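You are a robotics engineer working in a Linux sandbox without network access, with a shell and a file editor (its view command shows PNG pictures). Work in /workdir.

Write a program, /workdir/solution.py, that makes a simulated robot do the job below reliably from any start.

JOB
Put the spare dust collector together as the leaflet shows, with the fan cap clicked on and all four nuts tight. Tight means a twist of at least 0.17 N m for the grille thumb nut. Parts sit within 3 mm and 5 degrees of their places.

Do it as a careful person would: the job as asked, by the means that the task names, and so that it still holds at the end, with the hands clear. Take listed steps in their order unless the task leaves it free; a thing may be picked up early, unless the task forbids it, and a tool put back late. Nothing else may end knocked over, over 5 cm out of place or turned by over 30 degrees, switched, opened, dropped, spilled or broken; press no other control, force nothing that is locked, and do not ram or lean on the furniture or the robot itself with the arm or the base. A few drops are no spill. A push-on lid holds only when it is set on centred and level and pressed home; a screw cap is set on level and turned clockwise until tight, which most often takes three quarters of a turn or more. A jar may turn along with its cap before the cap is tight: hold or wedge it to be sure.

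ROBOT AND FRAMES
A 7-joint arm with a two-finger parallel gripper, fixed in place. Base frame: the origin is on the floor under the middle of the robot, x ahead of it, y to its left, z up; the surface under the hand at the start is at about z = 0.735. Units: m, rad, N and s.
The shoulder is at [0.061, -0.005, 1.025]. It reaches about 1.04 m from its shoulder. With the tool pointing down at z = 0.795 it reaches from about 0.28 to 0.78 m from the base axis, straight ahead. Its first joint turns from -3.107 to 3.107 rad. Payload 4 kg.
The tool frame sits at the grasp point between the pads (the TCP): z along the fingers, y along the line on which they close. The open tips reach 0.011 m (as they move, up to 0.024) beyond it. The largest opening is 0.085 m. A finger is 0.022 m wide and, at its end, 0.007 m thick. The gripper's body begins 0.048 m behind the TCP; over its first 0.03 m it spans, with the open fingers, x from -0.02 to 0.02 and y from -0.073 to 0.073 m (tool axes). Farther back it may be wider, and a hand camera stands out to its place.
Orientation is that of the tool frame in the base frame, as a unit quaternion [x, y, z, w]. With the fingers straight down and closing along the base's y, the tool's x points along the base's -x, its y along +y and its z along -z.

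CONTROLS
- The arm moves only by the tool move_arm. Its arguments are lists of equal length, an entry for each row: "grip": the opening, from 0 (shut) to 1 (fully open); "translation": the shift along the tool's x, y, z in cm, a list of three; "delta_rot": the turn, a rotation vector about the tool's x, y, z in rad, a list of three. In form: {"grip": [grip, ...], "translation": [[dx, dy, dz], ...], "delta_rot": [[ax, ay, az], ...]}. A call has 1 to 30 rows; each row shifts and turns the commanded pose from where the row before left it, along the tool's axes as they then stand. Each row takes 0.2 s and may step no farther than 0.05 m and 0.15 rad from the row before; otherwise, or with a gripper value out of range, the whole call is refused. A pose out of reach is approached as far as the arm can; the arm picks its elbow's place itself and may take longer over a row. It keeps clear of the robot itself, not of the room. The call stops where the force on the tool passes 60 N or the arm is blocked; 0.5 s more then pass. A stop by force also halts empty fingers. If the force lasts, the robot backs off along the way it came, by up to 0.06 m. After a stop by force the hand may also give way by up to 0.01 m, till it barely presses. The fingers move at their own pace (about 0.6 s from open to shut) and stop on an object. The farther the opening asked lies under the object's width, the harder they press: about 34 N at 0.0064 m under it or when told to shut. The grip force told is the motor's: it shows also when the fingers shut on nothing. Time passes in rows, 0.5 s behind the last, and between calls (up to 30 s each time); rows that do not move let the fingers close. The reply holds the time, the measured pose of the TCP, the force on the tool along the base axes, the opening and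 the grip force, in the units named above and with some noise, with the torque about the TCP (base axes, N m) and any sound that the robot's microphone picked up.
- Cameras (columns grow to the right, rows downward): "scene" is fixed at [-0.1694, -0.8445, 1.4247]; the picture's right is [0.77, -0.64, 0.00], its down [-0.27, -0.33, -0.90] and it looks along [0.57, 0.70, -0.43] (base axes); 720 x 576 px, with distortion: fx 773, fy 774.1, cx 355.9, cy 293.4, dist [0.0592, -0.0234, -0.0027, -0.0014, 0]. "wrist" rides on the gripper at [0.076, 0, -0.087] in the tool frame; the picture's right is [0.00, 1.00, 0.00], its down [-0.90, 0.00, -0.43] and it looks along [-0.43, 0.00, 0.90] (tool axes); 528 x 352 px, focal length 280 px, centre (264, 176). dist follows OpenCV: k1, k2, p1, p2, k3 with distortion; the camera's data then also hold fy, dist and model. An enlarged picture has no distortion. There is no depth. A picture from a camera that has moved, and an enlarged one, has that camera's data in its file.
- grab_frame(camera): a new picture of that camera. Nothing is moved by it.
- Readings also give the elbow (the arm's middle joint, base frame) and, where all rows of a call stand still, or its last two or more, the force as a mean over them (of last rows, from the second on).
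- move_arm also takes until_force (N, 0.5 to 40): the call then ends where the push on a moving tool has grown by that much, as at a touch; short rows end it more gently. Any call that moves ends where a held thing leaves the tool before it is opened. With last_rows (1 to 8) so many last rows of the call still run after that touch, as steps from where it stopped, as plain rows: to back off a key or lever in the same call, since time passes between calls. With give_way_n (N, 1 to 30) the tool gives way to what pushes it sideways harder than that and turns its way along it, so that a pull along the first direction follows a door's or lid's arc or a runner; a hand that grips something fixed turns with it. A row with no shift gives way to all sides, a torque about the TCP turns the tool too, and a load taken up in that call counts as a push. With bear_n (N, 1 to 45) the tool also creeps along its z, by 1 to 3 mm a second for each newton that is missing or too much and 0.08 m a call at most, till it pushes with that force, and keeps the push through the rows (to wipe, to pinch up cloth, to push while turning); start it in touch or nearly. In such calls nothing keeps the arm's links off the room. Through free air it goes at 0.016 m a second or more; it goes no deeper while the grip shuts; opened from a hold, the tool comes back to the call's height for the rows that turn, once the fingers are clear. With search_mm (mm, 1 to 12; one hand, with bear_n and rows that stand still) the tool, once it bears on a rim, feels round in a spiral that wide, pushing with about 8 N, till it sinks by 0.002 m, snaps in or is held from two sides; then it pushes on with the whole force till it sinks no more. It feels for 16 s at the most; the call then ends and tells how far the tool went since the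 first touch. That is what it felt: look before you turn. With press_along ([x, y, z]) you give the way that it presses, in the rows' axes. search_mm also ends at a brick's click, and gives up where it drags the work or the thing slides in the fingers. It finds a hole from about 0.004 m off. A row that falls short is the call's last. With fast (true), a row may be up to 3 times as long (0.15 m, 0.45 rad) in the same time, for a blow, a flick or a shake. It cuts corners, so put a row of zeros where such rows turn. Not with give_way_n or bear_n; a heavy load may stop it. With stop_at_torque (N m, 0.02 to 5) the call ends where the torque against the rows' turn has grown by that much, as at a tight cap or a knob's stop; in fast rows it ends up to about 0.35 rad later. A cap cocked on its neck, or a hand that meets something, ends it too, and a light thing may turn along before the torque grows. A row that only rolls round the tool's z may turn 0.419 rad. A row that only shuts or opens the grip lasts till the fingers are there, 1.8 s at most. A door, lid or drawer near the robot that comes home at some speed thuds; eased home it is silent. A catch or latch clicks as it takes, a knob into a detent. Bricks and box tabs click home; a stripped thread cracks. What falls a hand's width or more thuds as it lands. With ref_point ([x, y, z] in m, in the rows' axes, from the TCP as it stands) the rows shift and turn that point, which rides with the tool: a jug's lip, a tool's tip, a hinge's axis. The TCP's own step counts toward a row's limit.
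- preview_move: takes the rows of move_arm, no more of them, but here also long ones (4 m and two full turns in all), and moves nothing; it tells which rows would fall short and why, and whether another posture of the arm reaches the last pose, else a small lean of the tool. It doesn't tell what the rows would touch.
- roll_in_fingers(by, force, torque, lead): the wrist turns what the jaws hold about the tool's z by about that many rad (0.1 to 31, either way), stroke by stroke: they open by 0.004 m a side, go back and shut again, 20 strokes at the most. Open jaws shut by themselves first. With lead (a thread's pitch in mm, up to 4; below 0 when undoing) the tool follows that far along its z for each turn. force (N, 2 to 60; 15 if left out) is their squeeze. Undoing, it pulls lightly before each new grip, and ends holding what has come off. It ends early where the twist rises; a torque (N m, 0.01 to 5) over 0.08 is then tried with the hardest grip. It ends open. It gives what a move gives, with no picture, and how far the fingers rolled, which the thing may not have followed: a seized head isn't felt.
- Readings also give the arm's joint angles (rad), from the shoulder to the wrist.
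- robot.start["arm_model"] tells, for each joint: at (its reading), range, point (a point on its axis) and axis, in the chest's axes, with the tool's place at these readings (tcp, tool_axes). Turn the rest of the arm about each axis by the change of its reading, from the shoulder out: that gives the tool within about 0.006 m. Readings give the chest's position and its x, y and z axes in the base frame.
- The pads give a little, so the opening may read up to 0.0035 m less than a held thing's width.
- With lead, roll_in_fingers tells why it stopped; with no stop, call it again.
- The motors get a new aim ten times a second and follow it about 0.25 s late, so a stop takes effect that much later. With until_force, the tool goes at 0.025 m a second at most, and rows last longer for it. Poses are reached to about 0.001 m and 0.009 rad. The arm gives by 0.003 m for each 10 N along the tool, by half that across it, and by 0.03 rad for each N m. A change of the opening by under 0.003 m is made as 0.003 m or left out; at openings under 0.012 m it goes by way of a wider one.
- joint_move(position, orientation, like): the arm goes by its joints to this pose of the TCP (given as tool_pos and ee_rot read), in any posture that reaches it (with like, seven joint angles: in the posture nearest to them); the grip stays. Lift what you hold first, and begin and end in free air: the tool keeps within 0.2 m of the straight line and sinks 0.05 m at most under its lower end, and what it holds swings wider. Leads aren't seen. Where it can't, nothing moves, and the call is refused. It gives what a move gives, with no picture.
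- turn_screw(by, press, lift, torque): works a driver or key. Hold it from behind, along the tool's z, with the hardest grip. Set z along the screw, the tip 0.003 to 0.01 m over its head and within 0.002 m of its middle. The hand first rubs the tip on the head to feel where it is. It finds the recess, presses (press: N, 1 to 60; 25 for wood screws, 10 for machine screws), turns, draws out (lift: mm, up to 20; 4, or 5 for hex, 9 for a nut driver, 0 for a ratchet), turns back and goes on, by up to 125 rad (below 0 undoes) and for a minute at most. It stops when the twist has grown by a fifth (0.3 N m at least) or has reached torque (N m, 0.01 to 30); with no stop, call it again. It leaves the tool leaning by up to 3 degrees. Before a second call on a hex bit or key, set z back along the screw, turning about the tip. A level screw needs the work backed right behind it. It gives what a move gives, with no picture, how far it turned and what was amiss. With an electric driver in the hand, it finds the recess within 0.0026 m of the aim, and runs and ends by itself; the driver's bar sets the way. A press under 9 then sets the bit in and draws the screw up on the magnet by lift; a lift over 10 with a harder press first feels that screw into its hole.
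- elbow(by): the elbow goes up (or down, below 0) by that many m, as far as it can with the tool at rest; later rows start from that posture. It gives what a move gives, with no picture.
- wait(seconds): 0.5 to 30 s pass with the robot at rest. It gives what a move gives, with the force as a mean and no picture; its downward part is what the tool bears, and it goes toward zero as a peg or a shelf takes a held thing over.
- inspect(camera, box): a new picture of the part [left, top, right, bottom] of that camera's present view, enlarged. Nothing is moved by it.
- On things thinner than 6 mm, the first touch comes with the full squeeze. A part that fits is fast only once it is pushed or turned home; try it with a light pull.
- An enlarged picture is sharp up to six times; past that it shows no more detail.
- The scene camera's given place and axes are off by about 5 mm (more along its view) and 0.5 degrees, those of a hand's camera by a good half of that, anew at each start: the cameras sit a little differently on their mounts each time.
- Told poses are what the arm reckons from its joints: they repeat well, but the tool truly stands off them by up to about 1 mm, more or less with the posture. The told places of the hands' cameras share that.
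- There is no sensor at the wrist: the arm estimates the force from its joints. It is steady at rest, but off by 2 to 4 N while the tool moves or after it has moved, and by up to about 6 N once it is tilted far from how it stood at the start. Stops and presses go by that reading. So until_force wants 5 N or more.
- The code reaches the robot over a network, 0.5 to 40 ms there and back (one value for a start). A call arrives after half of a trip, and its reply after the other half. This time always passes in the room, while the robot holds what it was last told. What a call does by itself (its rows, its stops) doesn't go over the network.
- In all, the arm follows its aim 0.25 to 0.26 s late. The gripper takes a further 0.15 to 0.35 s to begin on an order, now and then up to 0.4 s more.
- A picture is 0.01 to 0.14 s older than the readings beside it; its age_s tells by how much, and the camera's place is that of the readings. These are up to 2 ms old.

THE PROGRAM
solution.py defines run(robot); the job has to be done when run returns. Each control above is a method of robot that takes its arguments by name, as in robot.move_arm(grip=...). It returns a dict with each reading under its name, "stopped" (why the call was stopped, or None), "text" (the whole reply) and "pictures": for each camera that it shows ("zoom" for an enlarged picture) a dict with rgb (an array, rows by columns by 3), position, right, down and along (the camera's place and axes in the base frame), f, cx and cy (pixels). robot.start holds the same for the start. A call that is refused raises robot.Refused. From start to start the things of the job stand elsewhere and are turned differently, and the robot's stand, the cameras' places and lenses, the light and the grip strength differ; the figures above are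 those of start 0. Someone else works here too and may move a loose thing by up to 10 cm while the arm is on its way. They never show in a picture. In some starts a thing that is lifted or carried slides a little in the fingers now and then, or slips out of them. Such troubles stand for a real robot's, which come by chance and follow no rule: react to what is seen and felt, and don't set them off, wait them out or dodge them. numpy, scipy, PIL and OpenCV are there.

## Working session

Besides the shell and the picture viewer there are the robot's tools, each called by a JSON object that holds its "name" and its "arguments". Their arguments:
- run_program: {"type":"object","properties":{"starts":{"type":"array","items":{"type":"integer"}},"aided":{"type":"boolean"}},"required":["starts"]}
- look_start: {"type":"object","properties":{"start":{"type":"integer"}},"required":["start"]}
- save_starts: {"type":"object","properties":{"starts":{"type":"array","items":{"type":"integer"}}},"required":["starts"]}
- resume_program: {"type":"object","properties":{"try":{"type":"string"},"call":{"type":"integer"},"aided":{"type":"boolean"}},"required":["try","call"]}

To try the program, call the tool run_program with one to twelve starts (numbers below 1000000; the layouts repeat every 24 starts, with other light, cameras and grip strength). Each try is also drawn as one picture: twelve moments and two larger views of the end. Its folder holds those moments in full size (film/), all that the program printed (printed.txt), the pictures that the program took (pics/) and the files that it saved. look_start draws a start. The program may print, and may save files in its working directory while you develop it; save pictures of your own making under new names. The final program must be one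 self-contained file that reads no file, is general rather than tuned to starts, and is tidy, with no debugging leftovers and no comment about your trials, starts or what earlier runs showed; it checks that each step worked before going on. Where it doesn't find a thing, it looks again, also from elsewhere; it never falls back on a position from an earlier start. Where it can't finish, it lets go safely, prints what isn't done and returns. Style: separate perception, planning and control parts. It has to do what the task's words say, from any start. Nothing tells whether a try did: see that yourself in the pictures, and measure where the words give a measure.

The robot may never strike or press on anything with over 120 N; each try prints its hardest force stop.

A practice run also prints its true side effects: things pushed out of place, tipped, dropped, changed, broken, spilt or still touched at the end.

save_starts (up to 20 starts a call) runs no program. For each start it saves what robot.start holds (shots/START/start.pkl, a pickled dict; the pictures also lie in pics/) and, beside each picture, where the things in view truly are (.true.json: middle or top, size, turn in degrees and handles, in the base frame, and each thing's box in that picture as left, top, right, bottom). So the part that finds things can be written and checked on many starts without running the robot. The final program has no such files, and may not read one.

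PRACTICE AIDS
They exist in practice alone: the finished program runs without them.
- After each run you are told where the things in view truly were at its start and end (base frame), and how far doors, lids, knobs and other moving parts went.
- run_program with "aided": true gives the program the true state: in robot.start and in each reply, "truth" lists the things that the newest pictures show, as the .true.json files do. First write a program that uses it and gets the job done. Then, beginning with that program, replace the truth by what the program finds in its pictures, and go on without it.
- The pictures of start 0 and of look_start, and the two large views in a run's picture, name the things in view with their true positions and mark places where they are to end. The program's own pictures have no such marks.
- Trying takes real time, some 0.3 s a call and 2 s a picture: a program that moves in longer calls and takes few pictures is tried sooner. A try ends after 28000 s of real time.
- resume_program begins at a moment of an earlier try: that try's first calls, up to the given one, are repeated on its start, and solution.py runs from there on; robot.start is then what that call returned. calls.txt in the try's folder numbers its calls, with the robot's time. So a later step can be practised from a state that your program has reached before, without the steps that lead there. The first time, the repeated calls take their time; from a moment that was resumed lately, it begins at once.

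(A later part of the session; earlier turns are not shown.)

```bash
cd /workdir && cat src/g_reach.py src/h_plan.py
```

```text
# =============================================================================
# Planning
# =============================================================================

TOOL_DOWN = np.diag([-1.0, 1.0, -1.0])
SPIN_LIMIT = 2.65


class Reach:
    """What the arm can reach with its elbow up, from the arm model.

    The tool's orientation is told by its lean (a level rotation vector) and its spin, which is
    0 with the camera on the far side and is bounded by the last joint.
    """

    def __init__(self, start):
        model, chest = start["arm_model"], Pose(start["chest position"], np.array(start["chest axes"]).T)
        points, axes = chest(model["point"]), unit(np.array(model["axis"]) @ chest.R.T)
        self.shoulder = np.r_[points[0, :2], points[1, 2]]
        self.upper = abs((points[3] - points[1]) @ axes[2])
        self.fore = abs((points[5] - points[3]) @ axes[4])
        self.hand = abs((chest(model["tcp"]) - points[5]) @ axes[6])
        self.longest = self.upper + self.fore - 22 * MM

    def wrist(self, tool):
        return tool.p - self.hand * tool.R[:, 2] - self.shoulder

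    def bearing(self, point):
        return math.atan2(point[1] - self.shoulder[1], point[0] - self.shoulder[0])

    def radius(self, point):
        return norm(np.asarray(point)[:2] - self.shoulder[:2])

    def point(self, bearing, radius, z):
        return np.r_[self.shoulder[:2] + radius * yawed(bearing)[:2, 0], z]

    def joints(self, tool):
        wrist = self.wrist(tool)
        span = min(norm(wrist), self.upper + self.fore)
        elbow = math.acos(np.clip(
            (span ** 2 - self.upper ** 2 - self.fore ** 2) / (2 * self.upper * self.fore), -1, 1))
        base = math.atan2(wrist[1], wrist[0])
        lift = (math.atan2(norm(wrist[:2]), wrist[2])
                - math.atan2(self.fore * math.sin(elbow), self.upper + self.fore * math.cos(elbow)))
        rest = (yawed(base) @ turn([0, lift + elbow, 0])).T @ tool.R @ yawed(math.pi)
        twist = math.atan2(rest[1, 2], rest[0, 2])
        bend = math.acos(np.clip(rest[2, 2], -1, 1))
        roll = math.atan2(rest[2, 1], -rest[2, 0])
        return np.array([base, lift, 0.0, elbow, -twist, bend, -roll])

    def allows(self, tool):
        if not 0.27 < norm(self.wrist(tool)) <= self.longest:
            return False
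        spin = self.lean_and_spin(tool)[1]
        if abs(spin) > SPIN_LIMIT:
            return False
        _, lift, _, _, twist, bend, roll = self.joints(tool)
        return (lift > 0.25 and 0.15 < bend < 1.95 and abs(twist) < 1.45
                and abs(roll) < SPIN_LIMIT and abs(roll - spin) < 2)

    def swivel(self, tool, elbow):
        """How far the elbow has swung out from its highest place: the angle and the height lost."""
        axis, arm = unit(self.wrist(tool)), elbow - self.shoulder
        out, top = arm - axis * (arm @ axis), unit(UP - axis * axis[2])
        return math.acos(np.clip(unit(out) @ top, -1, 1)), (norm(out) - out @ top) * top[2]

    def strain(self, tool):
        """A small cost for a spin near its limit."""
        return 0.02 * self.lean_and_spin(tool)[1] ** 2

    def lean_and_spin(self, tool):
        x, y, z = tool.R[:, 2]
        lean = np.array([y, -x, 0.0]) * math.atan2(math.hypot(x, y), -z) / max(math.hypot(x, y), 1e-9)
        upright = Pose(R=turn(-lean) @ tool.R @ TOOL_DOWN)
        return lean, wrap(upright.yaw - self.bearing(tool.p) + math.pi)

    def orientation(self, point, lean, spin):
        return turn(lean) @ yawed(self.bearing(point) + spin - math.pi) @ TOOL_DOWN

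    def upright(self, point, spin):
        return Pose(point, self.orientation(point, np.zeros(3), spin))

    def outward_lean(self, point, angle):
        return yawed(self.bearing(point)) @ np.array([0.0, -angle, 0.0])

    def drawn_in(self, tool):
        """The pose, shifted toward the base as far as it is out of reach."""
        wrist = self.wrist(tool)
        room = math.sqrt(max((self.longest + 5 * MM) ** 2 - wrist[2] ** 2, 0.01))
        return tool.shifted(np.r_[unit(wrist[:2]) * min(0.0, room - norm(wrist[:2])), 0.0])


TRAVEL_HEIGHT = TABLE + 130 * MM
HOVER_HEIGHT = TABLE + 65 * MM
BODY_SKIN = np.vstack([block.skin(12 * MM) for block in HAND_BODY])


class Scene:
    """What is known of the parts, the table and the leaflet's stand."""

    def __init__(self):
        self.parts = []
        self.stand = None
        self.ground = Ground()

    def of_kind(self, kind, fitted):
        return [part for part in self.parts if part.kind is kind and part.fitted == fitted]

    def missing(self, extra=()):
        known = [part.kind for part in (*self.parts, *extra)]
        return [kind for kind in KINDS if known.count(kind) < kind.count]

    def pick_out(self, seen):
        """The best of the sightings that fill gaps in the scene and leave room for each other."""
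        chosen = []
        for one in sorted(seen, key=lambda one: (KINDS.index(one.kind), -one.merit)):
            drawn = self.stand is not None and self.stand.hides(one.middle[None], one.eye, 0.0)[0]
            if (one.kind in self.missing(chosen) and not drawn
                    and not any(one.clashes(part) for part in self.parts + chosen)):
                chosen.append(one)
        return chosen

    def stand_distance(self, points):
        return math.inf if self.stand is None else self.stand.distance(points).min()

    def near(self, point, distance, skip=()):
        return [part for part in self.parts if part not in skip
                and norm((part.middle - point)[:2]) < distance + part.kind.radius]

    def clearance(self, tool, opening, parts):
        """Room between the hand and the parts; the hand's body counts as 6 mm larger."""
        fingers, local = finger_blocks(opening), tool.inverse()
        tips = tool(np.vstack([block.skin(6 * MM) for block in fingers[:4]]))
        body = tool(BODY_SKIN)
        room = min(body[:, 2].min() - TABLE - 20 * MM, self.stand_distance(tips) - 3 * MM,
                   self.stand_distance(body) - 6 * MM)
        for part in parts:
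            skin = (local @ part.pose)(part.kind.skin)
            room = min(room, *(block.distance(skin).min() for block in fingers),
                       *(block.distance(skin).min() - 6 * MM for block in HAND_BODY))
            if norm((part.middle - tool.p)[:2]) < part.kind.radius + 50 * MM:
                room = min(room, part.kind.distance(part.pose.inverse()(tips)).min())
        return room


class Grip:
    """A place where a kind of part can be pinched (sizes in mm, directions in degrees).

    `floor` is the lowest height for the fingertips, `across` lists the closing directions
    and `skews` the angles by which the pads may meet the faces when the part is far off.
    """

    def __init__(self, width, floor, across=range(0, 180, 15), at=(0, 0), squeeze=8.0, cost=0.0,
                 skews=()):
        self.width, self.floor, self.squeeze = width * MM, floor * MM, squeeze * MM
        self.across, self.skews = np.radians(across), np.radians(skews)
        self.at, self.cost = np.array(at) * MM, cost


GRIPS = {
    MOTOR: [Grip(39.9, 9.5, (0, 90))],
    FAN: [Grip(25.8, 10)],
    CAP: [Grip(18.9, 2.5)],
    SLEEVE: [Grip(15.9, 36)],
    FRAME: [Grip(4.1, 11, (0,)),
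            *[Grip(4.1, 11, (0,), (0, y), cost=0.5, skews=(4, 8)) for y in (-20, 20)],
            *[Grip(3.1, 7, (0,), (x, y), cost=1.2, skews=(4, 8))
              for x in (-78.4, 78.4) for y in (-35, 0, 35)],
            *[Grip(3.1, 7, (90,), (x, y), cost=1.2, skews=(4, 8))
              for x in (-35, 0, 35) for y in (-78.4, 78.4)]],
    FILTER: [Grip(39.9, 6.5, (0,), squeeze=3, skews=(5, 10, 15, 20))],
    GRILLE: [Grip(13.7, 4.5)],
    NUT: [Grip(24.2, 4, range(15, 180, 30))],
    REST: [Grip(30, 5, (90,), skews=(5, 10, 15, 20))],
    HOUSING: [Grip(3.5, 42, (0,), (x, 0)) for x in (-78.2, 78.2)]
    + [Grip(3.5, 42, (90,), (0, y)) for y in (-78.2, 78.2)]}
PITCHES = np.radians([0, 2, 4, 6, 9, 12, 15, 18, 21, 25, 29, 33, 37, 41, 45, 50, 55, 60])


class Grasp:
    """A tool pose in a part's frame that pinches it at a grip."""

    def __init__(self, grip, direction, pitch, skew=0.0):
        self.grip, self.pitch, self.skew = grip, pitch, skew
        self.opening = grip.width + 13 * MM + 45 * MM * math.tan(abs(skew))
        upright = yawed(direction - math.pi / 2) @ TOOL_DOWN
        rotation = upright @ turn([0, pitch, 0])
        tip = tip_reach(grip.width)
        back = -math.copysign(PAD_HALF_WIDTH, pitch)
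        corner = np.r_[grip.at, grip.floor] + upright[:, 0] * back * (1 - abs(pitch) / math.radians(45))
        self.square = Pose(corner - rotation @ (back, 0, tip), rotation)
        self.tool = self.square.turned(skew * rotation[:, 0], self.square((0, 0, tip - 8 * MM)))
        self.tool = self.tool.raised(abs(self.tool.R[2, 1]) * (self.opening / 2 + 7 * MM))
        self.cost = grip.cost + (1.5 if pitch > 0 else 3.0) * abs(pitch) + 8 * abs(skew)


def hovering(tool, opening):
    """The tool pose raised until its fingertips clear the loose parts."""
    lowest = tool(np.array([(x, 0, tip_reach(opening)) for x in (-PAD_HALF_WIDTH, PAD_HALF_WIDTH)]))
    return tool.raised(max(HOVER_HEIGHT - lowest[:, 2].min(), 25 * MM))


class Transfer:
    """A grasp of a part and the place to which it is to bring it."""

    def __init__(self, grasp, place, cost):
        self.grasp, self.place, self.cost = grasp, place, cost


def footprints(tool, opening):
    """Points all over the two fingertips."""
    return tool(np.array([(x * MM, side * (opening / 2 + y * MM), tip_reach(opening))
                          for side in (-1, 1) for x in range(-12, 13, 2) for y in range(0, 10, 2)]))


def grasps(kind, rough):
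    """All grasps of a kind of part, plainest first; rough ones use any grip and lean far."""
    pitches = PITCHES if rough else PITCHES[PITCHES < math.radians(26)]
    return sorted((Grasp(grip, direction, pitch, skew) for grip in GRIPS[kind][:None if rough else 1]
                   for direction in np.r_[grip.across, grip.across + math.pi]
                   for pitch in np.r_[pitches, -pitches[1:]]
                   for skew in ([0.0, *grip.skews, *-grip.skews] if rough else [0.0])),
                  key=lambda grasp: grasp.cost)


def taking_cost(scene, part, grasp):
    """How near the hand comes to other things, and to rims, as it takes a part."""
    tool = part.pose @ grasp.tool
    others = scene.near(tool.p, 0.15, [part])
    room = scene.clearance(tool, grasp.opening, others)
    if room < 2 * MM or scene.clearance(tool, grasp.opening, [part]) < 0.5 * MM:
        return math.inf
    room = min(room, scene.clearance(tool.raised(30 * MM), grasp.opening, others))
    if footprints(tool, grasp.grip.width)[:, 2].min() < TABLE + MM:
        return math.inf
    tips = footprints(tool, grasp.opening)
    weight = 2.0 if tips[:, 2].min() < TABLE + 12 * MM else 0.1
    return math.inf if room < 2 * MM else max(0.0, 1 - room / (12 * MM)) + weight * scene.ground.roughness(tips)


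def plan_transfer(scene, reach, part, places, rise, rough):
    """The best way to bring a part to one of the places, coming down by `rise` at the end."""
    best = Transfer(None, None, math.inf)
    for grasp in grasps(part.kind, rough):
        if grasp.cost + 0.05 >= best.cost:
            break
        tool = part.pose @ grasp.tool
        if not (reach.allows(tool) and reach.allows(hovering(tool, grasp.opening))):
            continue
        ends = [(place @ grasp.square, place) for place in places]
        ends = sorted((end for end in ends if reach.allows(end[0]) and reach.allows(end[0].raised(rise))),
                      key=lambda end: reach.strain(end[0]))
        cost = grasp.cost + reach.strain(tool) + (taking_cost(scene, part, grasp) if ends else math.inf)
        for end, place in ends[:6]:
            if cost + reach.strain(end) >= best.cost:
                break
            if scene.clearance(end, grasp.grip.width + 6 * MM, scene.near(end.p, 0.15, [part])) > 0.8 * MM:
                best = Transfer(grasp, place, cost + reach.strain(end))
    return None if best.grasp is None else best


def free_spots(scene, reach, part):
    """Smooth, empty places on the table, within easy reach, for a part."""
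    hull = cv2.convexHull(np.array(scene.ground.known, np.float32)[:, :2].copy())
    size = part.kind.radius + 8 * MM
    disc = np.array([(x, y, 0) for x in np.arange(-size, size, 3 * MM) for y in np.arange(-size, size, 3 * MM)
                     if math.hypot(x, y) < size])
    spots = []
    for bearing, radius in itertools.product(np.arange(-1.2, 1.25, 0.05), np.arange(0.32, 0.63, 0.02)):
        spot = reach.point(bearing, radius, TABLE)
        room = min(norm((other.middle - spot)[:2]) - other.kind.radius - size
                   for other in scene.parts if other is not part)
        if room > 15 * MM and cv2.pointPolygonTest(hull, tuple(spot[:2]), True) > -size:
            rough = scene.ground.roughness(spot + disc)
            if rough < 0.02:
                spots.append((30 * rough + 0.3 * norm(spot - part.middle) + abs(radius - 0.48)
                              - 4 * min(room, 50 * MM), spot))
    return [spot for _, spot in sorted(spots, key=lambda spot: spot[0])]


def screwing_pose(reach, stud, spin, rise=0.0):
    """The upright tool pose that holds a nut down on the grille at a stud."""
    return reach.upright(np.r_[stud[:2], TABLE + 91 * MM + tip_reach(24 * MM) + rise], spin)


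def studs_in_reach(reach, housing):
    return all(reach.allows(screwing_pose(reach, housing((x * MM, y * MM, 0)), 0.0, 20 * MM))
               for x, y in STUDS)


def nearer_places(scene, reach, housing):
    """Places to which the housing can be slid so that all its nuts can be turned, best first."""
    outline = np.pad(Block.outline(np.full(2, 84 * MM), 16 * MM, 4 * MM)[0], ((0, 0), (0, 1)))
    others = scene.near(housing.middle, 0.2, [housing])
    inward, places = reach.bearing(housing.middle) + math.pi, []
    for angle, twist in itertools.product(np.arange(-0.8, 0.9, 0.2), (0.0, -0.12, 0.12, -0.24, 0.24)):
        for way in np.arange(5, 130, 3) * MM:
            place = housing.pose.shifted(way * yawed(inward + angle)[:, 0]).turned(twist * UP)
            if studs_in_reach(reach, place.shifted(-3 * MM * yawed(inward)[:, 0])):
                swept = np.vstack([housing.pose.toward(place, share)(outline) for share in (0.3, 0.65, 1)])
                blocked = sum((other.kind.distance(other.pose.inverse()(swept + 10 * MM * UP)) < 0).any()
                              for other in others)
                places.append((way + 0.03 * abs(twist) + blocked + 0.2 * scene.ground.roughness(swept), place))
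                break
    return [place for _, place in sorted(places, key=lambda place: place[0])]


def viewpoint(scene, reach, point, distance, spins, look):
    """A tool pose whose camera sees a point along `look`, leaning as far as it has to."""
    ray = CAMERA.R @ unit([0.0, -0.23, 1.0])
    options = itertools.product(np.arange(-0.48, 1.3, 0.06), range(len(spins)))
    for lean, rank in sorted(options, key=lambda option: abs(option[0]) + 0.1 * option[1]):
        upright = reach.upright(point, spins[rank]).R
        rotation = turn_between(upright @ ray, turn(reach.outward_lean(point, lean)) @ look) @ upright
        tool = Pose(point - rotation @ (distance * ray + CAMERA.p), rotation)
        if reach.allows(tool) and scene.clearance(tool, OPENING, scene.near(tool.p, 0.1)) > 15 * MM:
            return tool
    return None


def survey_points(scene, reach, radii, span, spacing):
    """Points on arcs round the base, to and fro on both sides of the housing."""
    middle = reach.bearing(scene.parts[0].middle) if scene.parts else 0.0
    return [reach.point(middle + side * (-1) ** k, radius, TABLE) for k, radius in enumerate(radii)
            for side in np.linspace(-span, span, 1 + round(2 * span * radius / spacing))]


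def route(scene, reach, start, end, height, load=None):
    """Poses that rise to the height, swing round the base clear of the stand and come down again.

    `load` holds the points of a carried part in the tool frame; such a part is kept level.
    """
    level = load is not None

    def chart(tool):
        lean, spin = reach.lean_and_spin(tool)
        bearing = reach.bearing(tool.p)
        lean = yawed(-bearing - level * spin) @ lean
        return np.array([bearing, reach.radius(tool.p), tool.p[2], spin, lean[0], lean[1]])

    def pose(bearing, radius, z, spin, *lean):
        point = reach.point(bearing, radius, z)
        lean = yawed(bearing + level * spin) @ np.r_[lean, 0.0]
        return reach.drawn_in(Pose(point, reach.orientation(point, lean, spin)))

    def between(a, b):
        change = b - a
        way = norm([change[0] * max(a[1], b[1]), change[1], change[2]])
        swing = abs(change[0] + change[3]) + norm(change[4:]) + abs(change[0]) * norm(a[4:])
        count = math.ceil(max(way / (40 * MM), swing / 0.14) - 1e-6)
        return [pose(*(a + change * (k + 1) / count)) for k in range(count)]

    outline = np.vstack([BODY_SKIN[::3], footprints(Pose(), OPENING)[::6], *([load[::3]] if level else [])])
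    first, last = (chart(tool.raised(max(0.0, height - tool.p[2]))) for tool in (start, end))
    room = min(15 * MM, *(scene.stand_distance(pose(*corner)(outline)) - MM for corner in (first, last)))
    for radius in (math.inf, 0.7, 0.6, 0.5):
        inner = [np.r_[corner[0], min(corner[1], radius), corner[2:]] for corner in (first, last)]
        swing = between(first, inner[0]) + between(*inner) + between(inner[1], last)
        if all(scene.stand_distance(tool(outline)) > room for tool in swing):
            break
    return (between(chart(start), first) + swing + between(last, chart(end)))[:-1] + [end]
```

```bash
cd /workdir && cat src/k_arm.py src/l_observer.py
```

```text
# =============================================================================
# Control
# =============================================================================

class Setback(Exception):
    """A step went wrong in a way that trying it anew may mend."""


class Arm:
    """Moves the tool along poses of the base frame and keeps the latest readings."""

    def __init__(self, robot, scene):
        self.robot, self.scene = robot, scene
        self.reach = Reach(robot.start)
        self.lens = robot.start["pictures"]["wrist"]
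        self.seat, self.mount, self.pictures = CAMERA, Pose(), 0
        self.opening, self.snapped = OPENING, False
        self.read(robot.start)
        self.aim = self.pose

    def call(self, name, **arguments):
        try:
            return getattr(self.robot, name)(**arguments)
        except self.robot.Refused as refusal:
            raise Setback(f"the robot refused a call ({refusal})") from refusal

    def read(self, reply):
        self.text = reply["text"]
        self.pose = Pose(reply["tool_pos"], Rotation.from_quat(reply["ee_rot"]).as_matrix())
        self.joints, self.elbow = np.array(reply["joint angles"]), np.array(reply["elbow"])
        self.width = reply["width"]
        self.force = np.array(reply.get("mean force", reply["wrist_force"]))
        self.stopped = reply.get("stopped") or ("out of reach" if "out of reach" in self.text else "")
        self.snapped |= any(line.startswith("heard") and ("snap" in line or "click" in line)
                            for line in self.text.splitlines())

    def rows(self, poses, free=True, **options):
        """One call that runs through the poses. Returns whether it ran to its end."""
        shifts, turns, last = [], [], self.aim
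        for pose in poses:
            shifts.append((last.R.T @ (pose.p - last.p) * 100).tolist())
            turns.append(turn_of(last.R.T @ pose.R).tolist())
            last = pose
        grip = float(np.clip(self.opening / OPENING, 0, 1))
        self.read(self.call("move_arm", grip=[grip] * len(poses), translation=shifts,
                            delta_rot=turns, **options))
        if self.stopped or "bear_n" in options:
            self.aim = self.pose
        elif options or not free or last is self.aim:
            self.aim = last
        else:
            # Rows add to a commanded pose that is never told: keep the record of it from drifting.
            self.aim = last.toward(self.pose, 0.25 if norm(self.pose.p - last.p) < 1.5 * MM else 0.85)
        return not self.stopped

    def follow(self, corners, step=30 * MM, swing=0.13, **options):
        """Go through the poses in rows of at most that step and swing."""
        poses, last = [], self.aim
        for corner in corners:
            count = max(1, math.ceil(norm(corner.p - last.p) / step - 1e-6),
                        math.ceil(norm(turn_of(last.R.T @ corner.R)) / swing - 1e-6))
            poses += [last.toward(corner, (k + 1) / count) for k in range(count)]
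            last = corner
        return all(self.rows(poses[k:k + 30], **options) for k in range(0, len(poses), 30))

    def travel(self, tool, height=TRAVEL_HEIGHT + 30 * MM, load=None):
        """Go to a pose by way of a height for the TCP."""
        for _ in range(2):
            if self.joints[1] < 0 and load is None:
                self.unwind()
            if self.follow(route(self.scene, self.reach, self.aim, tool, height, load), 48 * MM, 0.148):
                return self.raise_elbow()
            if self.stopped != "out of reach":
                break
            self.unwind()
        raise Setback("the arm was stopped on its way")

    def raise_elbow(self):
        """Bring the elbow, which strays as the tool turns, back up where it is clear of the room."""
        angle, height = self.reach.swivel(self.pose, self.elbow)
        if angle > 0.55:
            self.order("elbow", by=float(np.clip(height, 0.02, 0.3)))

    def unwind(self):
        """Rise well over the table and take the plain posture, elbow up, that the plans count on."""
        if self.pose.p[2] < TABLE + 0.24:
            self.follow([self.reach.drawn_in(self.aim.raised(rise))
                         for rise in np.linspace(0, TABLE + 0.24 - self.aim.p[2], 5)[1:]])
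        for side, radius in itertools.product((0.0, 0.3, -0.3), (0.5, 0.6)):
            point = self.reach.point(self.reach.bearing(self.pose.p) + side, radius, TABLE + 0.32)
            tool = self.reach.upright(point, math.copysign(1.5, self.joints[6]))
            with contextlib.suppress(Setback):
                return self.order("joint_move", position=tool.p.tolist(), like=self.reach.joints(tool).tolist(),
                                  orientation=Rotation.from_matrix(tool.R).as_quat().tolist())
            self.raise_elbow()
        raise Setback("the arm finds no way to its working posture")

    def rest(self, rows=2, **options):
        return self.rows([self.aim] * rows, **options)

    def set_opening(self, opening):
        self.opening = min(max(opening, 0.0), OPENING)
        self.rest(1)

    def order(self, name, **arguments):
        """One of the robot's own routines, after which the tool is held where it stands."""
        self.read(self.call(name, **arguments))
        self.aim = self.pose

    def picture(self, points=None, margin=0.0):
        """An enlarged picture that holds the points, or the widest one clear of the fingers."""
        size = np.array(self.lens["rgb"].shape[1::-1])
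        middle, width = size * (0.5, 0.32), 0.636 * size[0]
        if points is not None:
            local = (self.pose @ self.seat @ self.mount).inverse()(points)
            scale = self.lens["f"] / np.maximum(local[:, 2:], 0.02)
            pixels = (self.lens["cx"], self.lens["cy"]) + scale * local[:, :2]
            low = np.clip((pixels - margin * scale).min(0), 0, size)
            high = np.clip((pixels + margin * scale).max(0), 0, size)
            middle, width = (low + high) / 2, max(((high - low) / size).max(), 1 / 6) * size[0]
        extent = size * min(6 * math.ceil(width / 6), size[0]) // size[0]
        corner = np.clip(middle - extent / 2, 0, size - extent).astype(int)
        box = np.r_[corner, corner + extent].tolist()
        picture = self.call("inspect", camera="wrist", box=box)["pictures"]["zoom"]
        self.pictures += 1
        self.seat = self.seat.toward(self.pose.inverse() @ camera_pose(picture), 1 / (self.pictures + 2))
        return View(picture, self.mount, self.width, self.seat)


# Camera distance, spin, and the arcs' radii, span and spacing, for a first and a closer search.
SURVEYS = ((0.42, 1.57, (0.53, 0.80), 0.85, 0.17), (0.32, -1.57, (0.40, 0.62, 0.84), 1.15, 0.15))


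class Observer:
    """Brings the hand camera to things and keeps the scene's estimates up to date."""

    def __init__(self, arm, scene):
        self.arm, self.reach, self.scene = arm, arm.reach, scene

    def match(self, part, view, search):
        others = [(other.kind, other.pose) for other in self.scene.near(part.middle, 0.13, [part])]
        return match(part.kind, view, part.pose, search, others)

    def sight(self, part, search, margin=8 * MM):
        """Take a picture of a part from where the camera is and lay its model on it."""
        view = self.arm.picture(part.pose(part.kind.skin), margin)
        return self.match(part, view, search), view

    def look_at(self, point, distance, spins=None, look=-UP):
        if spins is None:
            spin = self.reach.lean_and_spin(self.arm.aim)[1]
            spins = sorted((0.0, -1.3, 1.3, -2.3, 2.3), key=lambda other: abs(other - spin))
        tool = viewpoint(self.scene, self.reach, point, distance, spins, look)
        if tool is not None:
            self.arm.travel(tool)
        return tool is not None

    def confirm(self, part):
        """Whether a closer look shows the part where it is thought to be."""
        if not self.look_at(part.middle, 0.2 + part.kind.radius):
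            return False
        part.covariance = resting(part.kind, 4, 3)
        found, view = self.sight(part, part.covariance, 12 * MM)
        if found.support < 0.6 or not has_tones(part.kind, found.pose, view):
            return False
        part.fuse(found, view)
        return True

    def trace(self, kind, point):
        """Look from three sides for a part that may have fallen near a point. Returns whether it is found."""
        others = self.scene.near(point, 0.12)
        point = np.r_[point[:2], TABLE + (40 if any(part.fitted for part in others) else 10) * MM]
        across = yawed(self.reach.bearing(point))[:, 1]
        views = [self.arm.picture([point], 75 * MM + kind.radius) for slant in (0.0, 0.3, -0.3)
                 if self.look_at(point, 0.26 + kind.radius, look=unit(slant * across - UP))]
        part = locate(kind, views, [(other.kind, other.pose) for other in others]) if views else None
        if part is not None:
            self.scene.parts.append(part)
        return part is not None

    def search(self, kinds, points, distance, spins=None, thorough=False):
        """Look at the points for missing parts of these kinds. Returns whether all are found."""
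        def wanted():
            return [kind for kind in self.scene.missing() if kind in kinds]

        seen = []
        for point in points:
            if wanted() and self.look_at(point, distance, spins):
                view = self.arm.picture()
                self.scene.ground.add(view)
                seen += [one for kind in wanted() for one in sightings(kind, view)]
                while not thorough and (chosen := self.scene.pick_out(seen)):
                    seen.remove(chosen[0])
                    if self.confirm(chosen[0]):
                        self.scene.parts.append(chosen[0])
        self.scene.parts += self.scene.pick_out(seen)
        return not wanted()

    def survey(self, kinds, near=None):
        """Search the whole table, or outward from a point, and then more closely."""
        for distance, spin, *arcs in SURVEYS:
            points = survey_points(self.scene, self.reach, *arcs)
            if near is not None:
                points = [near, *sorted(points, key=lambda point: norm(point - near))]
            if self.search(kinds, points, distance, (spin, -spin), thorough=near is None):
                return True
        return False

    def map_ground(self, points):
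        for point in points:
            if self.look_at(point, 0.42, (1.57, -1.57)):
                self.scene.ground.add(self.arm.picture())

    def find_stand(self, housing):
        """Measure the leaflet's stand, which leans behind the housing, from pairs of views."""
        for offset in (0.0, 0.3, -0.3):
            views = []
            for side in (-0.05, 0.05):
                bearing = self.reach.bearing(housing.middle) + offset + side
                point = self.reach.point(bearing, self.reach.radius(housing.middle) + 0.25, TABLE + 0.13)
                if self.look_at(point, 0.44, (0.0,), unit(0.62 * yawed(bearing)[:, 0] - UP)):
                    views.append(self.arm.picture([point], 0.22))
            if len(views) == 2:
                self.scene.stand = leaflet_stand(stereo_points(*views))
                if self.scene.stand is not None:
                    return

    def study(self, housing):
        """Go round the housing to calibrate the camera and to tell the wall with the switch."""
        seen, signs = [], np.zeros(4)
        for slant in (0.55, 0.8):
            outward = [housing.pose.yaw + (k - 1) * math.pi / 2 for k in range(4)]
            sides = [wrap(angle - self.reach.bearing(housing.middle)) for angle in outward]
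            spin = self.reach.lean_and_spin(self.arm.aim)[1]
            for k in np.argsort(np.array(sides) * -math.copysign(1, spin)):
                look = -math.sin(slant) * yawed(outward[k])[:, 0] - math.cos(slant) * UP
                if self.look_at(housing.middle, 0.33, [np.clip(sides[k], -2.3, 2.3)], look):
                    found, view = self.sight(housing, spread(5, 1.5), 15 * MM)
                    found = match(HOUSING, view, found.pose, spread(2, 1))
                    if found.support > 0.6:
                        seen.append((view, found))
                        signs += [wall_sign(wall, view) for wall in HOUSING.alike(found.pose)]
            if len(seen) >= 3 and (signs.max() > 0 or (signs < 0).sum() == 3):
                self.arm.mount, pose = calibrate(housing.pose, seen)
                housing.pose = HOUSING.alike(pose)[signs.argmax()]
                return
        raise Setback("the housing does not show well enough")

    def move_assembly(self, base, before):
        """Move all that is fitted along with one of its parts."""
        motion = base.pose @ before.inverse()
        for part in self.scene.parts:
            if part.fitted and part is not base:
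                part.carry(motion)

    def follow_assembly(self, base, anew=True):
        """Measure a fitted part, and so the whole assembly. Returns whether it showed."""
        if anew:
            base.covariance = spread((3, 3, 0.5), (0.15, 0.15, 2))
        before = base.pose
        found, view = self.sight(base, spread((3, 3, 1.5), (0.5, 0.5, 2)), 5 * MM)
        if found.support < 0.55 or found.share < 0.05:
            return False
        base.fuse(found, view)
        self.move_assembly(base, before)
        return True

    def seek_assembly(self, sync):
        """Find the assembly by its topmost wide part after it has been moved."""
        top = [part for kind in (HOUSING, FRAME, GRILLE) for part in self.scene.of_kind(kind, True)][-1]
        before = top.pose
        for spin in (1.3, -1.3, 0.0):
            if not self.look_at(top.middle, 0.4, [spin]):
                continue
            sync(self.arm.pose)
            view = self.arm.picture(top.pose(top.kind.skin), 0.1)
            inside = [(part.kind, before.inverse() @ part.pose) for part in self.scene.parts
                      if part.fitted and part is not top]
            guesses = [Pose(pose.p, yawed(before.yaw + wrap(pose.yaw - before.yaw, math.pi / 2)))
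                       for _, pose in proposals(top.kind, view, before.p[2], 3)]
            found = max((match(top.kind, view, guess, spread((2, 2, 1), (0.3, 0.3, 3)),
                               [(kind, guess @ pose) for kind, pose in inside])
                         for guess in [before, *guesses]), key=lambda found: found.support)
            if found.support > 0.6 and found.share > 0.2:
                top.pose = Pose.flat(*found.pose.p[:2], before.p[2], found.pose.yaw)
                self.move_assembly(top, before)
                return
        raise Setback("the housing is not to be seen")
```

```bash
cd /workdir && cat src/m_hand.py src/p_job.py
```

```text
STROKE_SPIN = 2.6
SIDEWAYS_STIFFNESS = 3.0 / MM


class Hand:
    """Takes parts, carries them, sets them down and turns nuts."""

    def __init__(self, arm, scene, observer):
        self.arm, self.reach, self.scene, self.observer = arm, arm.reach, scene, observer
        self.held = self.grasp = self.anchor = self.origin = None

    def sync(self, tool):
        """Move the held part along with the tool."""
        if self.held is not None:
            self.held.carry(tool @ self.anchor.inverse())
            self.anchor = tool

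    def holds(self):
        """Whether something keeps the fingers from closing as far as they were told to."""
        return self.held is not None and self.arm.width > (self.grasp.grip.width + self.arm.opening) / 2

    def tool_for(self, place):
        """The tool pose that puts the held part at a place."""
        return place @ self.held.pose.inverse() @ self.anchor

    def approach(self, part, grasp):
        """Come over a part and measure it from right above."""
        tool = hovering(part.pose @ grasp.tool, grasp.opening)
        above = self.reach.drawn_in(tool.shifted(0.7 * (part.middle - tool(CAMERA.p)) * (1, 1, 0)))
        others = self.scene.near(above.p, 0.15)
        if min(self.scene.clearance(above.toward(tool, share), grasp.opening, others)
               for share in (0.0, 0.3, 0.6)) < 10 * MM:
            above = self.reach.drawn_in(above.raised(TRAVEL_HEIGHT + 25 * MM - above.p[2]))
        self.arm.opening = grasp.opening
        self.arm.travel(above)
        part.covariance = resting(part.kind, 3)
        found, view = self.observer.sight(part, part.covariance)
        if found.support < 0.6:
            raise Setback(f"the {part.kind.name} is not where it was")
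        part.fuse(found, view)

    def take(self, part, grasp):
        self.approach(part, grasp)
        tool = part.pose @ grasp.tool
        over = hovering(tool, grasp.opening)
        self.arm.travel(over, max(over.p[2], self.arm.aim.p[2]))
        if not self.arm.follow([tool], 5 * MM, until_force=7):
            self.scene.ground.mark(footprints(tool, grasp.opening))
            raise Setback(f"the fingers met something beside the {part.kind.name}")
        found, view = self.observer.sight(part, part.covariance + resting(part.kind, 2, 1))
        if found.support < 0.45:
            raise Setback(f"the {part.kind.name} is not between the fingers")
        part.fuse(found, view)
        self.arm.set_opening(grasp.grip.width - grasp.grip.squeeze)
        self.arm.snapped = False
        self.held, self.grasp, self.anchor, self.origin = part, grasp, view.tool, tool
        self.centre_held()

    def centre_held(self):
        """The pads have pushed the part to their middle and squared it up."""
        part, tool, grip = self.held, self.anchor, self.grasp.grip
        pinch = part.pose(np.r_[grip.at, grip.floor + 4 * MM])
        across = part.pose.R @ self.grasp.square.R[:, 1]
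        part.pose = part.pose.turned(turn_of(turn_between(across, tool.R[:, 1])), pinch)
        part.pose = part.pose.shifted(tool.R[:, 1] * ((tool.p - pinch) @ tool.R[:, 1]))
        loose = 1 + 20 * abs(self.grasp.skew)
        part.covariance = part.covariance + loose ** 2 * spread((0.25, 0.4, 0.25), (0.4, 0.6, 0.6), tool.R)

    def lift(self):
        self.arm.follow([self.arm.aim.raised(20 * MM)], 8 * MM)
        self.check_held()

    def check_held(self):
        """Look at the part in the fingers and take note of how it sits there."""
        part = self.held
        self.sync(self.arm.pose)
        view = self.arm.picture(part.pose(part.kind.skin), 8 * MM)
        self.sync(view.tool)
        for scale in (1, 2.5):
            slide = scale ** 2 * spread((2.5, 0.7, 3.5), (1.5, 5, 2), view.tool.R)
            found = self.observer.match(part, view, part.covariance + slide)
            if found.support > 0.6:
                break
        if found.support < 0.45 or not self.holds():
            raise Setback(f"the {part.kind.name} has left the fingers")
        if part.surprise(found, view) > 3.5:
            part.covariance = part.covariance + slide
        part.fuse(found, view)

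    def carry(self, place):
        """Bring the held part over the other things to a place."""
        skin = self.held.pose(self.held.kind.skin)
        try:
            self.arm.travel(self.tool_for(place), TRAVEL_HEIGHT + self.anchor.p[2] - skin[:, 2].min(),
                            self.anchor.inverse()(skin))
        finally:
            self.sync(self.arm.pose)

    def move(self, place):
        """Bring the held part straight to a place nearby."""
        arrived = self.arm.follow([self.reach.drawn_in(self.tool_for(place))], 15 * MM, 0.08)
        self.sync(self.arm.pose)
        if not arrived:
            raise Setback(f"the {self.held.kind.name} was stopped on its way")

    def lower(self, place, marks, force=7):
        """Go down to a place, slowly past the marked heights. Returns the height that is left."""
        target = self.tool_for(place)
        height, poses = self.arm.aim.p[2] - target.p[2], []
        while height > -1.5 * MM:
            slow = any(-4 * MM < height - mark < 7 * MM for mark in marks)
            height = max(height - (1.5 if slow else 5) * MM, -1.5 * MM)
            poses.append(target.raised(height))
        self.arm.follow(poses, until_force=force)
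        self.sync(self.arm.pose)
        return self.arm.pose.p[2] - target.p[2]

    def feel_for(self, place):
        """Feel round for the seat on whose rim the held part stands. Returns the height that is left."""
        self.arm.rest(3, bear_n=8, search_mm=3, press_along=(-self.arm.aim.R[2]).tolist())
        self.sync(self.arm.pose)
        return self.held.pose.p[2] - place.p[2]

    def let_go(self):
        self.arm.set_opening(self.grasp.grip.width + 6 * MM)
        self.held = None
        self.rise(60 * MM)

    def rise(self, height):
        self.arm.follow([self.reach.drawn_in(self.arm.aim.raised(share * height))
                         for share in (0.15, 0.35, 0.65, 1.0)])

    def put_back(self):
        """Set what the fingers may still hold down where it was taken."""
        if self.holds():
            self.carry((self.origin @ self.anchor.inverse() @ self.held.pose).raised(30 * MM))
            self.arm.follow([self.origin], 2 * MM, until_force=7)
            self.sync(self.arm.pose)
            self.let_go()
        self.held = None

    def press(self, point):
        """Push on a point with the shut fingertips, harder and harder until something snaps."""
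        spin = self.reach.lean_and_spin(self.arm.aim)[1]
        tool = self.reach.upright(point + tip_reach(0) * UP, np.clip(spin, -2.3, 2.3))
        self.arm.set_opening(0)
        self.arm.follow([tool.raised(10 * MM)])
        self.arm.rest(3)
        unloaded = self.arm.force
        self.arm.follow([tool.raised(-5 * MM)], MM, until_force=7)
        self.arm.rest(3)
        for _ in range(14):
            push = self.arm.force - unloaded
            if self.arm.snapped or self.arm.stopped or push[2] > 49:
                break
            step = np.r_[push[:2] / SIDEWAYS_STIFFNESS, -(5 if push[2] < 35 else 2.5) * MM]
            self.arm.rows([self.arm.aim.shifted(step * share) for share in (0.5, 1, 1, 1)], free=False)
        self.arm.follow([tool.raised(15 * MM)], 10 * MM)
        self.rise(60 * MM)

    def roll(self, angle, swing=0.41):
        """Turn the tool about its own axis, clockwise from above for an angle over 0."""
        count = math.ceil(abs(angle) / swing)
        if not self.arm.rows([self.arm.aim @ Pose(R=yawed(angle * (k + 1) / count)) for k in range(count)]):
            raise Setback("the hand was stopped in its turn")

    def straddle(self, stud):
        """Come down with open fingers round the nut on a stud."""
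        self.arm.opening = 36 * MM
        self.arm.travel(self.reach.drawn_in(screwing_pose(self.reach, stud, STROKE_SPIN, 25 * MM)))

    def run_down(self, stud, strokes):
        """Turn a nut with a light grip, which slips once the nut is down."""
        if not self.arm.follow([screwing_pose(self.reach, stud, STROKE_SPIN, MM)], 4 * MM, until_force=7):
            raise Setback("the fingers met something beside the nut")
        for _ in range(strokes):
            self.arm.set_opening(21.5 * MM)
            self.arm.follow([screwing_pose(self.reach, stud, STROKE_SPIN)])
            self.roll(2 * STROKE_SPIN)
            self.arm.set_opening(32 * MM)
            self.arm.follow([screwing_pose(self.reach, stud, -STROKE_SPIN, MM)])
            self.roll(-2 * STROKE_SPIN)

    def tighten(self, stud):
        """Give a nut a last twist with the hardest grip. Returns whether that met the torque."""
        self.arm.follow([screwing_pose(self.reach, stud, STROKE_SPIN)])
        self.arm.set_opening(0)
        self.roll(0.4, 0.1)
        self.arm.set_opening(32 * MM)
        self.arm.order("roll_in_fingers", by=0.6, torque=0.24, lead=1.0)
        self.arm.opening = 36 * MM
        return "rose to the torque" in self.arm.text


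# =============================================================================
# The job
# =============================================================================

TRIES = 5


class Failure(Exception):
    """The job cannot be taken any further."""


class Seat:
    """Where the leaflet puts a part: at a point of its base part (sizes in mm).

    Counted from there, the part is brought to the height `rise`, first meets the assembly at
    `entry` and is let go at `short`.
    """

    def __init__(self, kind, base, at, rise, entry, short=0.0):
        self.kind, self.base, self.at = kind, base, Pose(np.array(at) * MM)
        self.rise, self.entry, self.short = rise * MM, entry * MM, short * MM
        self.part, self.done = None, False


def leaflet():
    return [Seat(MOTOR, HOUSING, (0, 0, 11.5), 30, 6),
            Seat(FAN, MOTOR, (0, 0, 20), 40, 23),
            Seat(CAP, MOTOR, (0, 0, 37), 25, 6, 2),
            *[Seat(SLEEVE, HOUSING, (x, y, 11.5), 100, 87.5, 15.5) for x, y in STUDS],
            Seat(FRAME, HOUSING, (0, 0, 61.5), 50, 37.5),
            *[Seat(FILTER, FRAME, (x, 0, 5), 45, 5) for x in (-36, 36)],
            Seat(GRILLE, FRAME, (0, 0, 23), 27, 14.5),
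            *[Seat(NUT, GRILLE, (x, y, 3), 24, 11.5, 6.3) for x, y in STUDS],
            Seat(REST, GRILLE, (0, 62, 3), 25, 10.7)]


class Job:
    """Takes the leaflet's steps in their order and tries a step anew after a setback."""

    def __init__(self, robot):
        self.scene = Scene()
        self.arm = Arm(robot, self.scene)
        self.reach, self.start = self.arm.reach, self.arm.pose.p
        self.observer = Observer(self.arm, self.scene)
        self.hand = Hand(self.arm, self.scene, self.observer)
        self.seats = leaflet()
        self.part = None

    def do(self):
        self.arm.unwind()
        self.attempt(self.find_housing)
        self.attempt(self.find_parts)
        self.attempt(self.bring_housing_near)
        for seat in self.seats:
            self.attempt(self.fit, seat)
            if seat.kind in (CAP, NUT):
                self.attempt(self.click if seat.kind is CAP else self.screw, seat)
            seat.done = True

    def attempt(self, step, *arguments):
        for left in reversed(range(TRIES)):
            try:
                self.recover()
                step(*arguments)
                self.part = None
                return
            except Setback as setback:
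                if not left:
                    raise Failure(str(setback)) from setback

    def recover(self):
        """After a setback, free the hand and find the part that it was working on."""
        part = self.part
        if part is None:
            return
        self.hand.put_back()
        self.hand.rise(max(0.0, TRAVEL_HEIGHT + 30 * MM - self.arm.pose.p[2]))
        self.arm.set_opening(50 * MM)
        if part.fitted:
            self.observer.seek_assembly(self.hand.sync)
        elif part in self.scene.parts:
            self.scene.parts.remove(part)
            if not self.observer.trace(part.kind, part.middle):
                self.observer.survey([part.kind], part.middle)
        self.part = None

    def fitted(self, kind):
        return self.scene.of_kind(kind, True)[0]

    def place_of(self, seat):
        return self.fitted(seat.base).pose @ seat.at

    def find_housing(self):
        self.scene.parts = []
        if not self.observer.survey([HOUSING], self.reach.point(0.15, 0.57, TABLE)):
            raise Failure("the housing was not found")
        housing = self.scene.parts[0]
        self.observer.study(housing)
        housing.fitted = True
        self.observer.find_stand(housing)

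    def find_parts(self):
        self.scene.ground = Ground()
        self.observer.survey(KINDS)
        self.scene.ground.known = [self.start, *(part.middle for part in self.scene.parts)]

    def bring_housing_near(self):
        """Slide the housing toward the base if a nut could not be turned where it stands."""
        housing = self.fitted(HOUSING)
        if studs_in_reach(self.reach, housing.pose):
            return
        self.part = housing
        places = nearer_places(self.scene, self.reach, housing)[:3]
        transfers = (plan_transfer(self.scene, self.reach, housing, [place], 0.0, True) for place in places)
        transfer = next(filter(None, transfers), None)
        if transfer is None:
            raise Failure("the housing cannot be brought within reach")
        self.hand.take(housing, transfer.grasp)
        self.arm.follow([self.hand.tool_for(transfer.place)], 4 * MM, 0.03, until_force=20)
        self.hand.sync(self.arm.pose)
        housing.pose = Pose.flat(*housing.pose.p[:2], TABLE, housing.pose.yaw)
        self.hand.let_go()
        self.observer.seek_assembly(self.hand.sync)
        if not studs_in_reach(self.reach, housing.pose):
            raise Setback("the housing is still too far off")

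    def choose(self, seat):
        """The loose part to take for a seat and how, after bringing one nearer if need be."""
        if not self.scene.of_kind(seat.kind, False) and not self.observer.survey([seat.kind]):
            raise Failure(f"no {seat.kind.name} was found")
        for _ in range(3):
            places = seat.kind.alike(self.place_of(seat).raised(seat.short), 12)
            plans = [(part, plan_transfer(self.scene, self.reach, part, places, seat.rise - seat.short, False))
                     for part in self.scene.of_kind(seat.kind, False)]
            plans = [plan for plan in plans if plan[1] is not None]
            if plans:
                return min(plans, key=lambda plan: plan[1].cost)
            self.fetch(seat.kind)
        raise Failure(f"the {seat.kind.name} cannot be taken")

    def fetch(self, kind):
        """Set a part down on a free spot, where it can be taken squarely."""
        for part in self.scene.of_kind(kind, False):
            if not free_spots(self.scene, self.reach, part):
                self.observer.map_ground(survey_points(self.scene, self.reach, (0.42, 0.6), 1.0, 0.22))
            spots = free_spots(self.scene, self.reach, part)[:2]
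            places = [Pose.flat(*spot, k * math.pi / 6) for spot in spots for k in range(12)]
            transfer = plan_transfer(self.scene, self.reach, part, places, 60 * MM, True)
            if transfer is not None:
                break
        else:
            raise Failure(f"the {kind.name} is out of reach")
        self.part = part
        self.hand.take(part, transfer.grasp)
        self.hand.lift()
        self.hand.carry(transfer.place.raised(30 * MM))
        self.hand.check_held()
        self.hand.move(transfer.place.raised(15 * MM))
        self.hand.lower(transfer.place, [0.0, 4 * MM])
        self.hand.let_go()
        part.pose = Pose.flat(*part.pose.p[:2], TABLE + 2 * MM, part.pose.yaw)

    def measure_seat(self, seat):
        """Measure the assembly from over a seat, looking past a wide part on both sides."""
        base, part = self.fitted(seat.base), self.hand.held
        if part is None or part.kind.radius < 80 * MM:
            return self.observer.follow_assembly(base)
        seen, middle = False, part.pose
        for side in (-1, 1):
            self.hand.move(middle.shifted(side * 55 * MM * self.arm.aim.R[:, 1] * (1, 1, 0)))
            seen |= self.observer.follow_assembly(base, not seen)
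        return seen

    def fit(self, seat):
        for part in self.scene.of_kind(seat.kind, False):
            if self.lies_in(seat, part.pose):
                self.part = part
                return self.check_fitted(seat, part)
        part, transfer = self.choose(seat)
        self.part = part
        turned = self.place_of(seat).raised(seat.short).inverse() @ transfer.place

        def place(height):
            return self.place_of(seat).raised(height) @ turned

        self.hand.take(part, transfer.grasp)
        self.hand.lift()
        clear = max(seat.rise, TABLE + 111 * MM - place(0).p[2])
        for _ in range(3):
            self.hand.carry(place(clear))
            self.hand.check_held()
            if self.measure_seat(seat):
                break
            self.observer.seek_assembly(self.hand.sync)
        else:
            raise Setback(f"the seat of the {seat.kind.name} does not show")
        self.hand.move(place(clear))
        if clear > seat.rise + 5 * MM:
            self.hand.move(place(seat.rise))
            self.measure_seat(seat)
        self.insert(seat, place)
        self.hand.let_go()
        self.check_fitted(seat, part)

    def insert(self, seat, place):
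        """Lower the held part into its seat; where it catches, feel for the way in or look again."""
        for _ in range(3):
            self.hand.move(place(seat.entry + 7 * MM))
            left = self.hand.lower(place(seat.short), [seat.entry - seat.short, 0.0])
            if left > 1.7 * MM and self.hand.holds():
                left = self.hand.feel_for(place(seat.short))
            if left < 2.5 * MM and self.hand.holds():
                return
            self.hand.move(self.hand.held.pose.raised(seat.rise - seat.short - left))
            self.hand.check_held()
            self.measure_seat(seat)
            self.hand.move(place(seat.rise))
        raise Setback(f"the {seat.kind.name} does not go into its seat")

    def seated(self, seat, pose):
        """The pose of a part in the seat, as it is before any pressing or screwing, nearest to this one."""
        place = self.place_of(seat).raised(seat.short if seat.kind in (CAP, NUT) else 0.0)
        if seat.kind in (FAN, CAP, SLEEVE, NUT):
            return place @ Pose(R=yawed(pose.yaw - place.yaw))
        return min(seat.kind.alike(place), key=lambda other: abs(wrap(other.yaw - pose.yaw)))

    def lies_in(self, seat, pose):
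        change = change_between(seat.kind, self.seated(seat, pose), pose)
        return norm(change[:2]) < 2.5 * MM and -4 * MM < change[2] < 2.5 * MM and norm(change[3:]) < 0.05

    def check_fitted(self, seat, part):
        """Look whether the part that was let go lies in its seat."""
        part.pose = self.seated(seat, part.pose)
        part.covariance = spread((0.7, 0.7, 2.5), (0.7, 0.7, 2))
        for again in (False, True):
            if again and not self.observer.look_at(part.middle, 0.18 + part.kind.radius):
                break
            found, view = self.observer.sight(part, part.covariance)
            if found.support > 0.5 and self.lies_in(seat, found.pose):
                part.covariance = spread(0.5, 0.4)
                part.fuse(found, view)
                part.fitted, seat.part = True, part
                return
        raise Setback(f"the {seat.kind.name} does not lie in its seat")

    def click(self, seat):
        """Press the cap home, unless it has clicked as it was set on."""
        cap = self.part = seat.part
        if not self.arm.snapped:
            self.hand.approach(cap, grasps(CAP, False)[0])
            self.hand.press(cap.pose((0, 0, CAP.height)))
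        if not self.arm.snapped:
            raise Setback("the fan cap did not click")
        cap.pose = self.place_of(seat)

    def screw(self, seat):
        """Run a nut down its stud and tighten it."""
        nut = self.part = seat.part
        for strokes in (8, 2, 3, 7):
            self.hand.straddle(self.place_of(seat).p)
            if not self.measure_seat(seat):
                raise Setback("the grille does not show")
            self.hand.run_down(self.place_of(seat).p, strokes)
            self.measure_seat(seat)
            nut.pose = self.place_of(seat).raised(2 * MM)
            found, _ = self.observer.sight(nut, spread((0.4, 0.4, 3), (0.4, 0.4, 10)))
            down = found.support > 0.5 and found.pose.p[2] - self.place_of(seat).p[2] < 1.5 * MM
            tight = down and self.hand.tighten(self.place_of(seat).p)
            self.hand.rise(25 * MM)
            if tight:
                nut.pose = self.place_of(seat)
                return
        raise Setback("a nut does not get tight")

    def withdraw(self):
        """Put down whatever is held and take the hand clear of the work."""
        try:
            self.hand.put_back()
            self.arm.set_opening(max(self.arm.opening, 36 * MM))
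            bearing = np.clip(self.reach.bearing(self.arm.pose.p), -0.3, 0.5)
            self.arm.travel(self.reach.upright(self.reach.point(bearing, 0.45, TABLE + 0.25), 0.0))
        except Setback as setback:
            print(f"The hand could not be cleared: {setback}.")


def run(robot):
    job = Job(robot)
    try:
        job.do()
    except Failure as failure:
        print(f"Stopped because {failure}.")
    job.withdraw()
    left = [seat.kind.name for seat in job.seats if not seat.done]
    print(f"Not done: {', '.join(left)}." if left else "The dust collector is assembled.")
```

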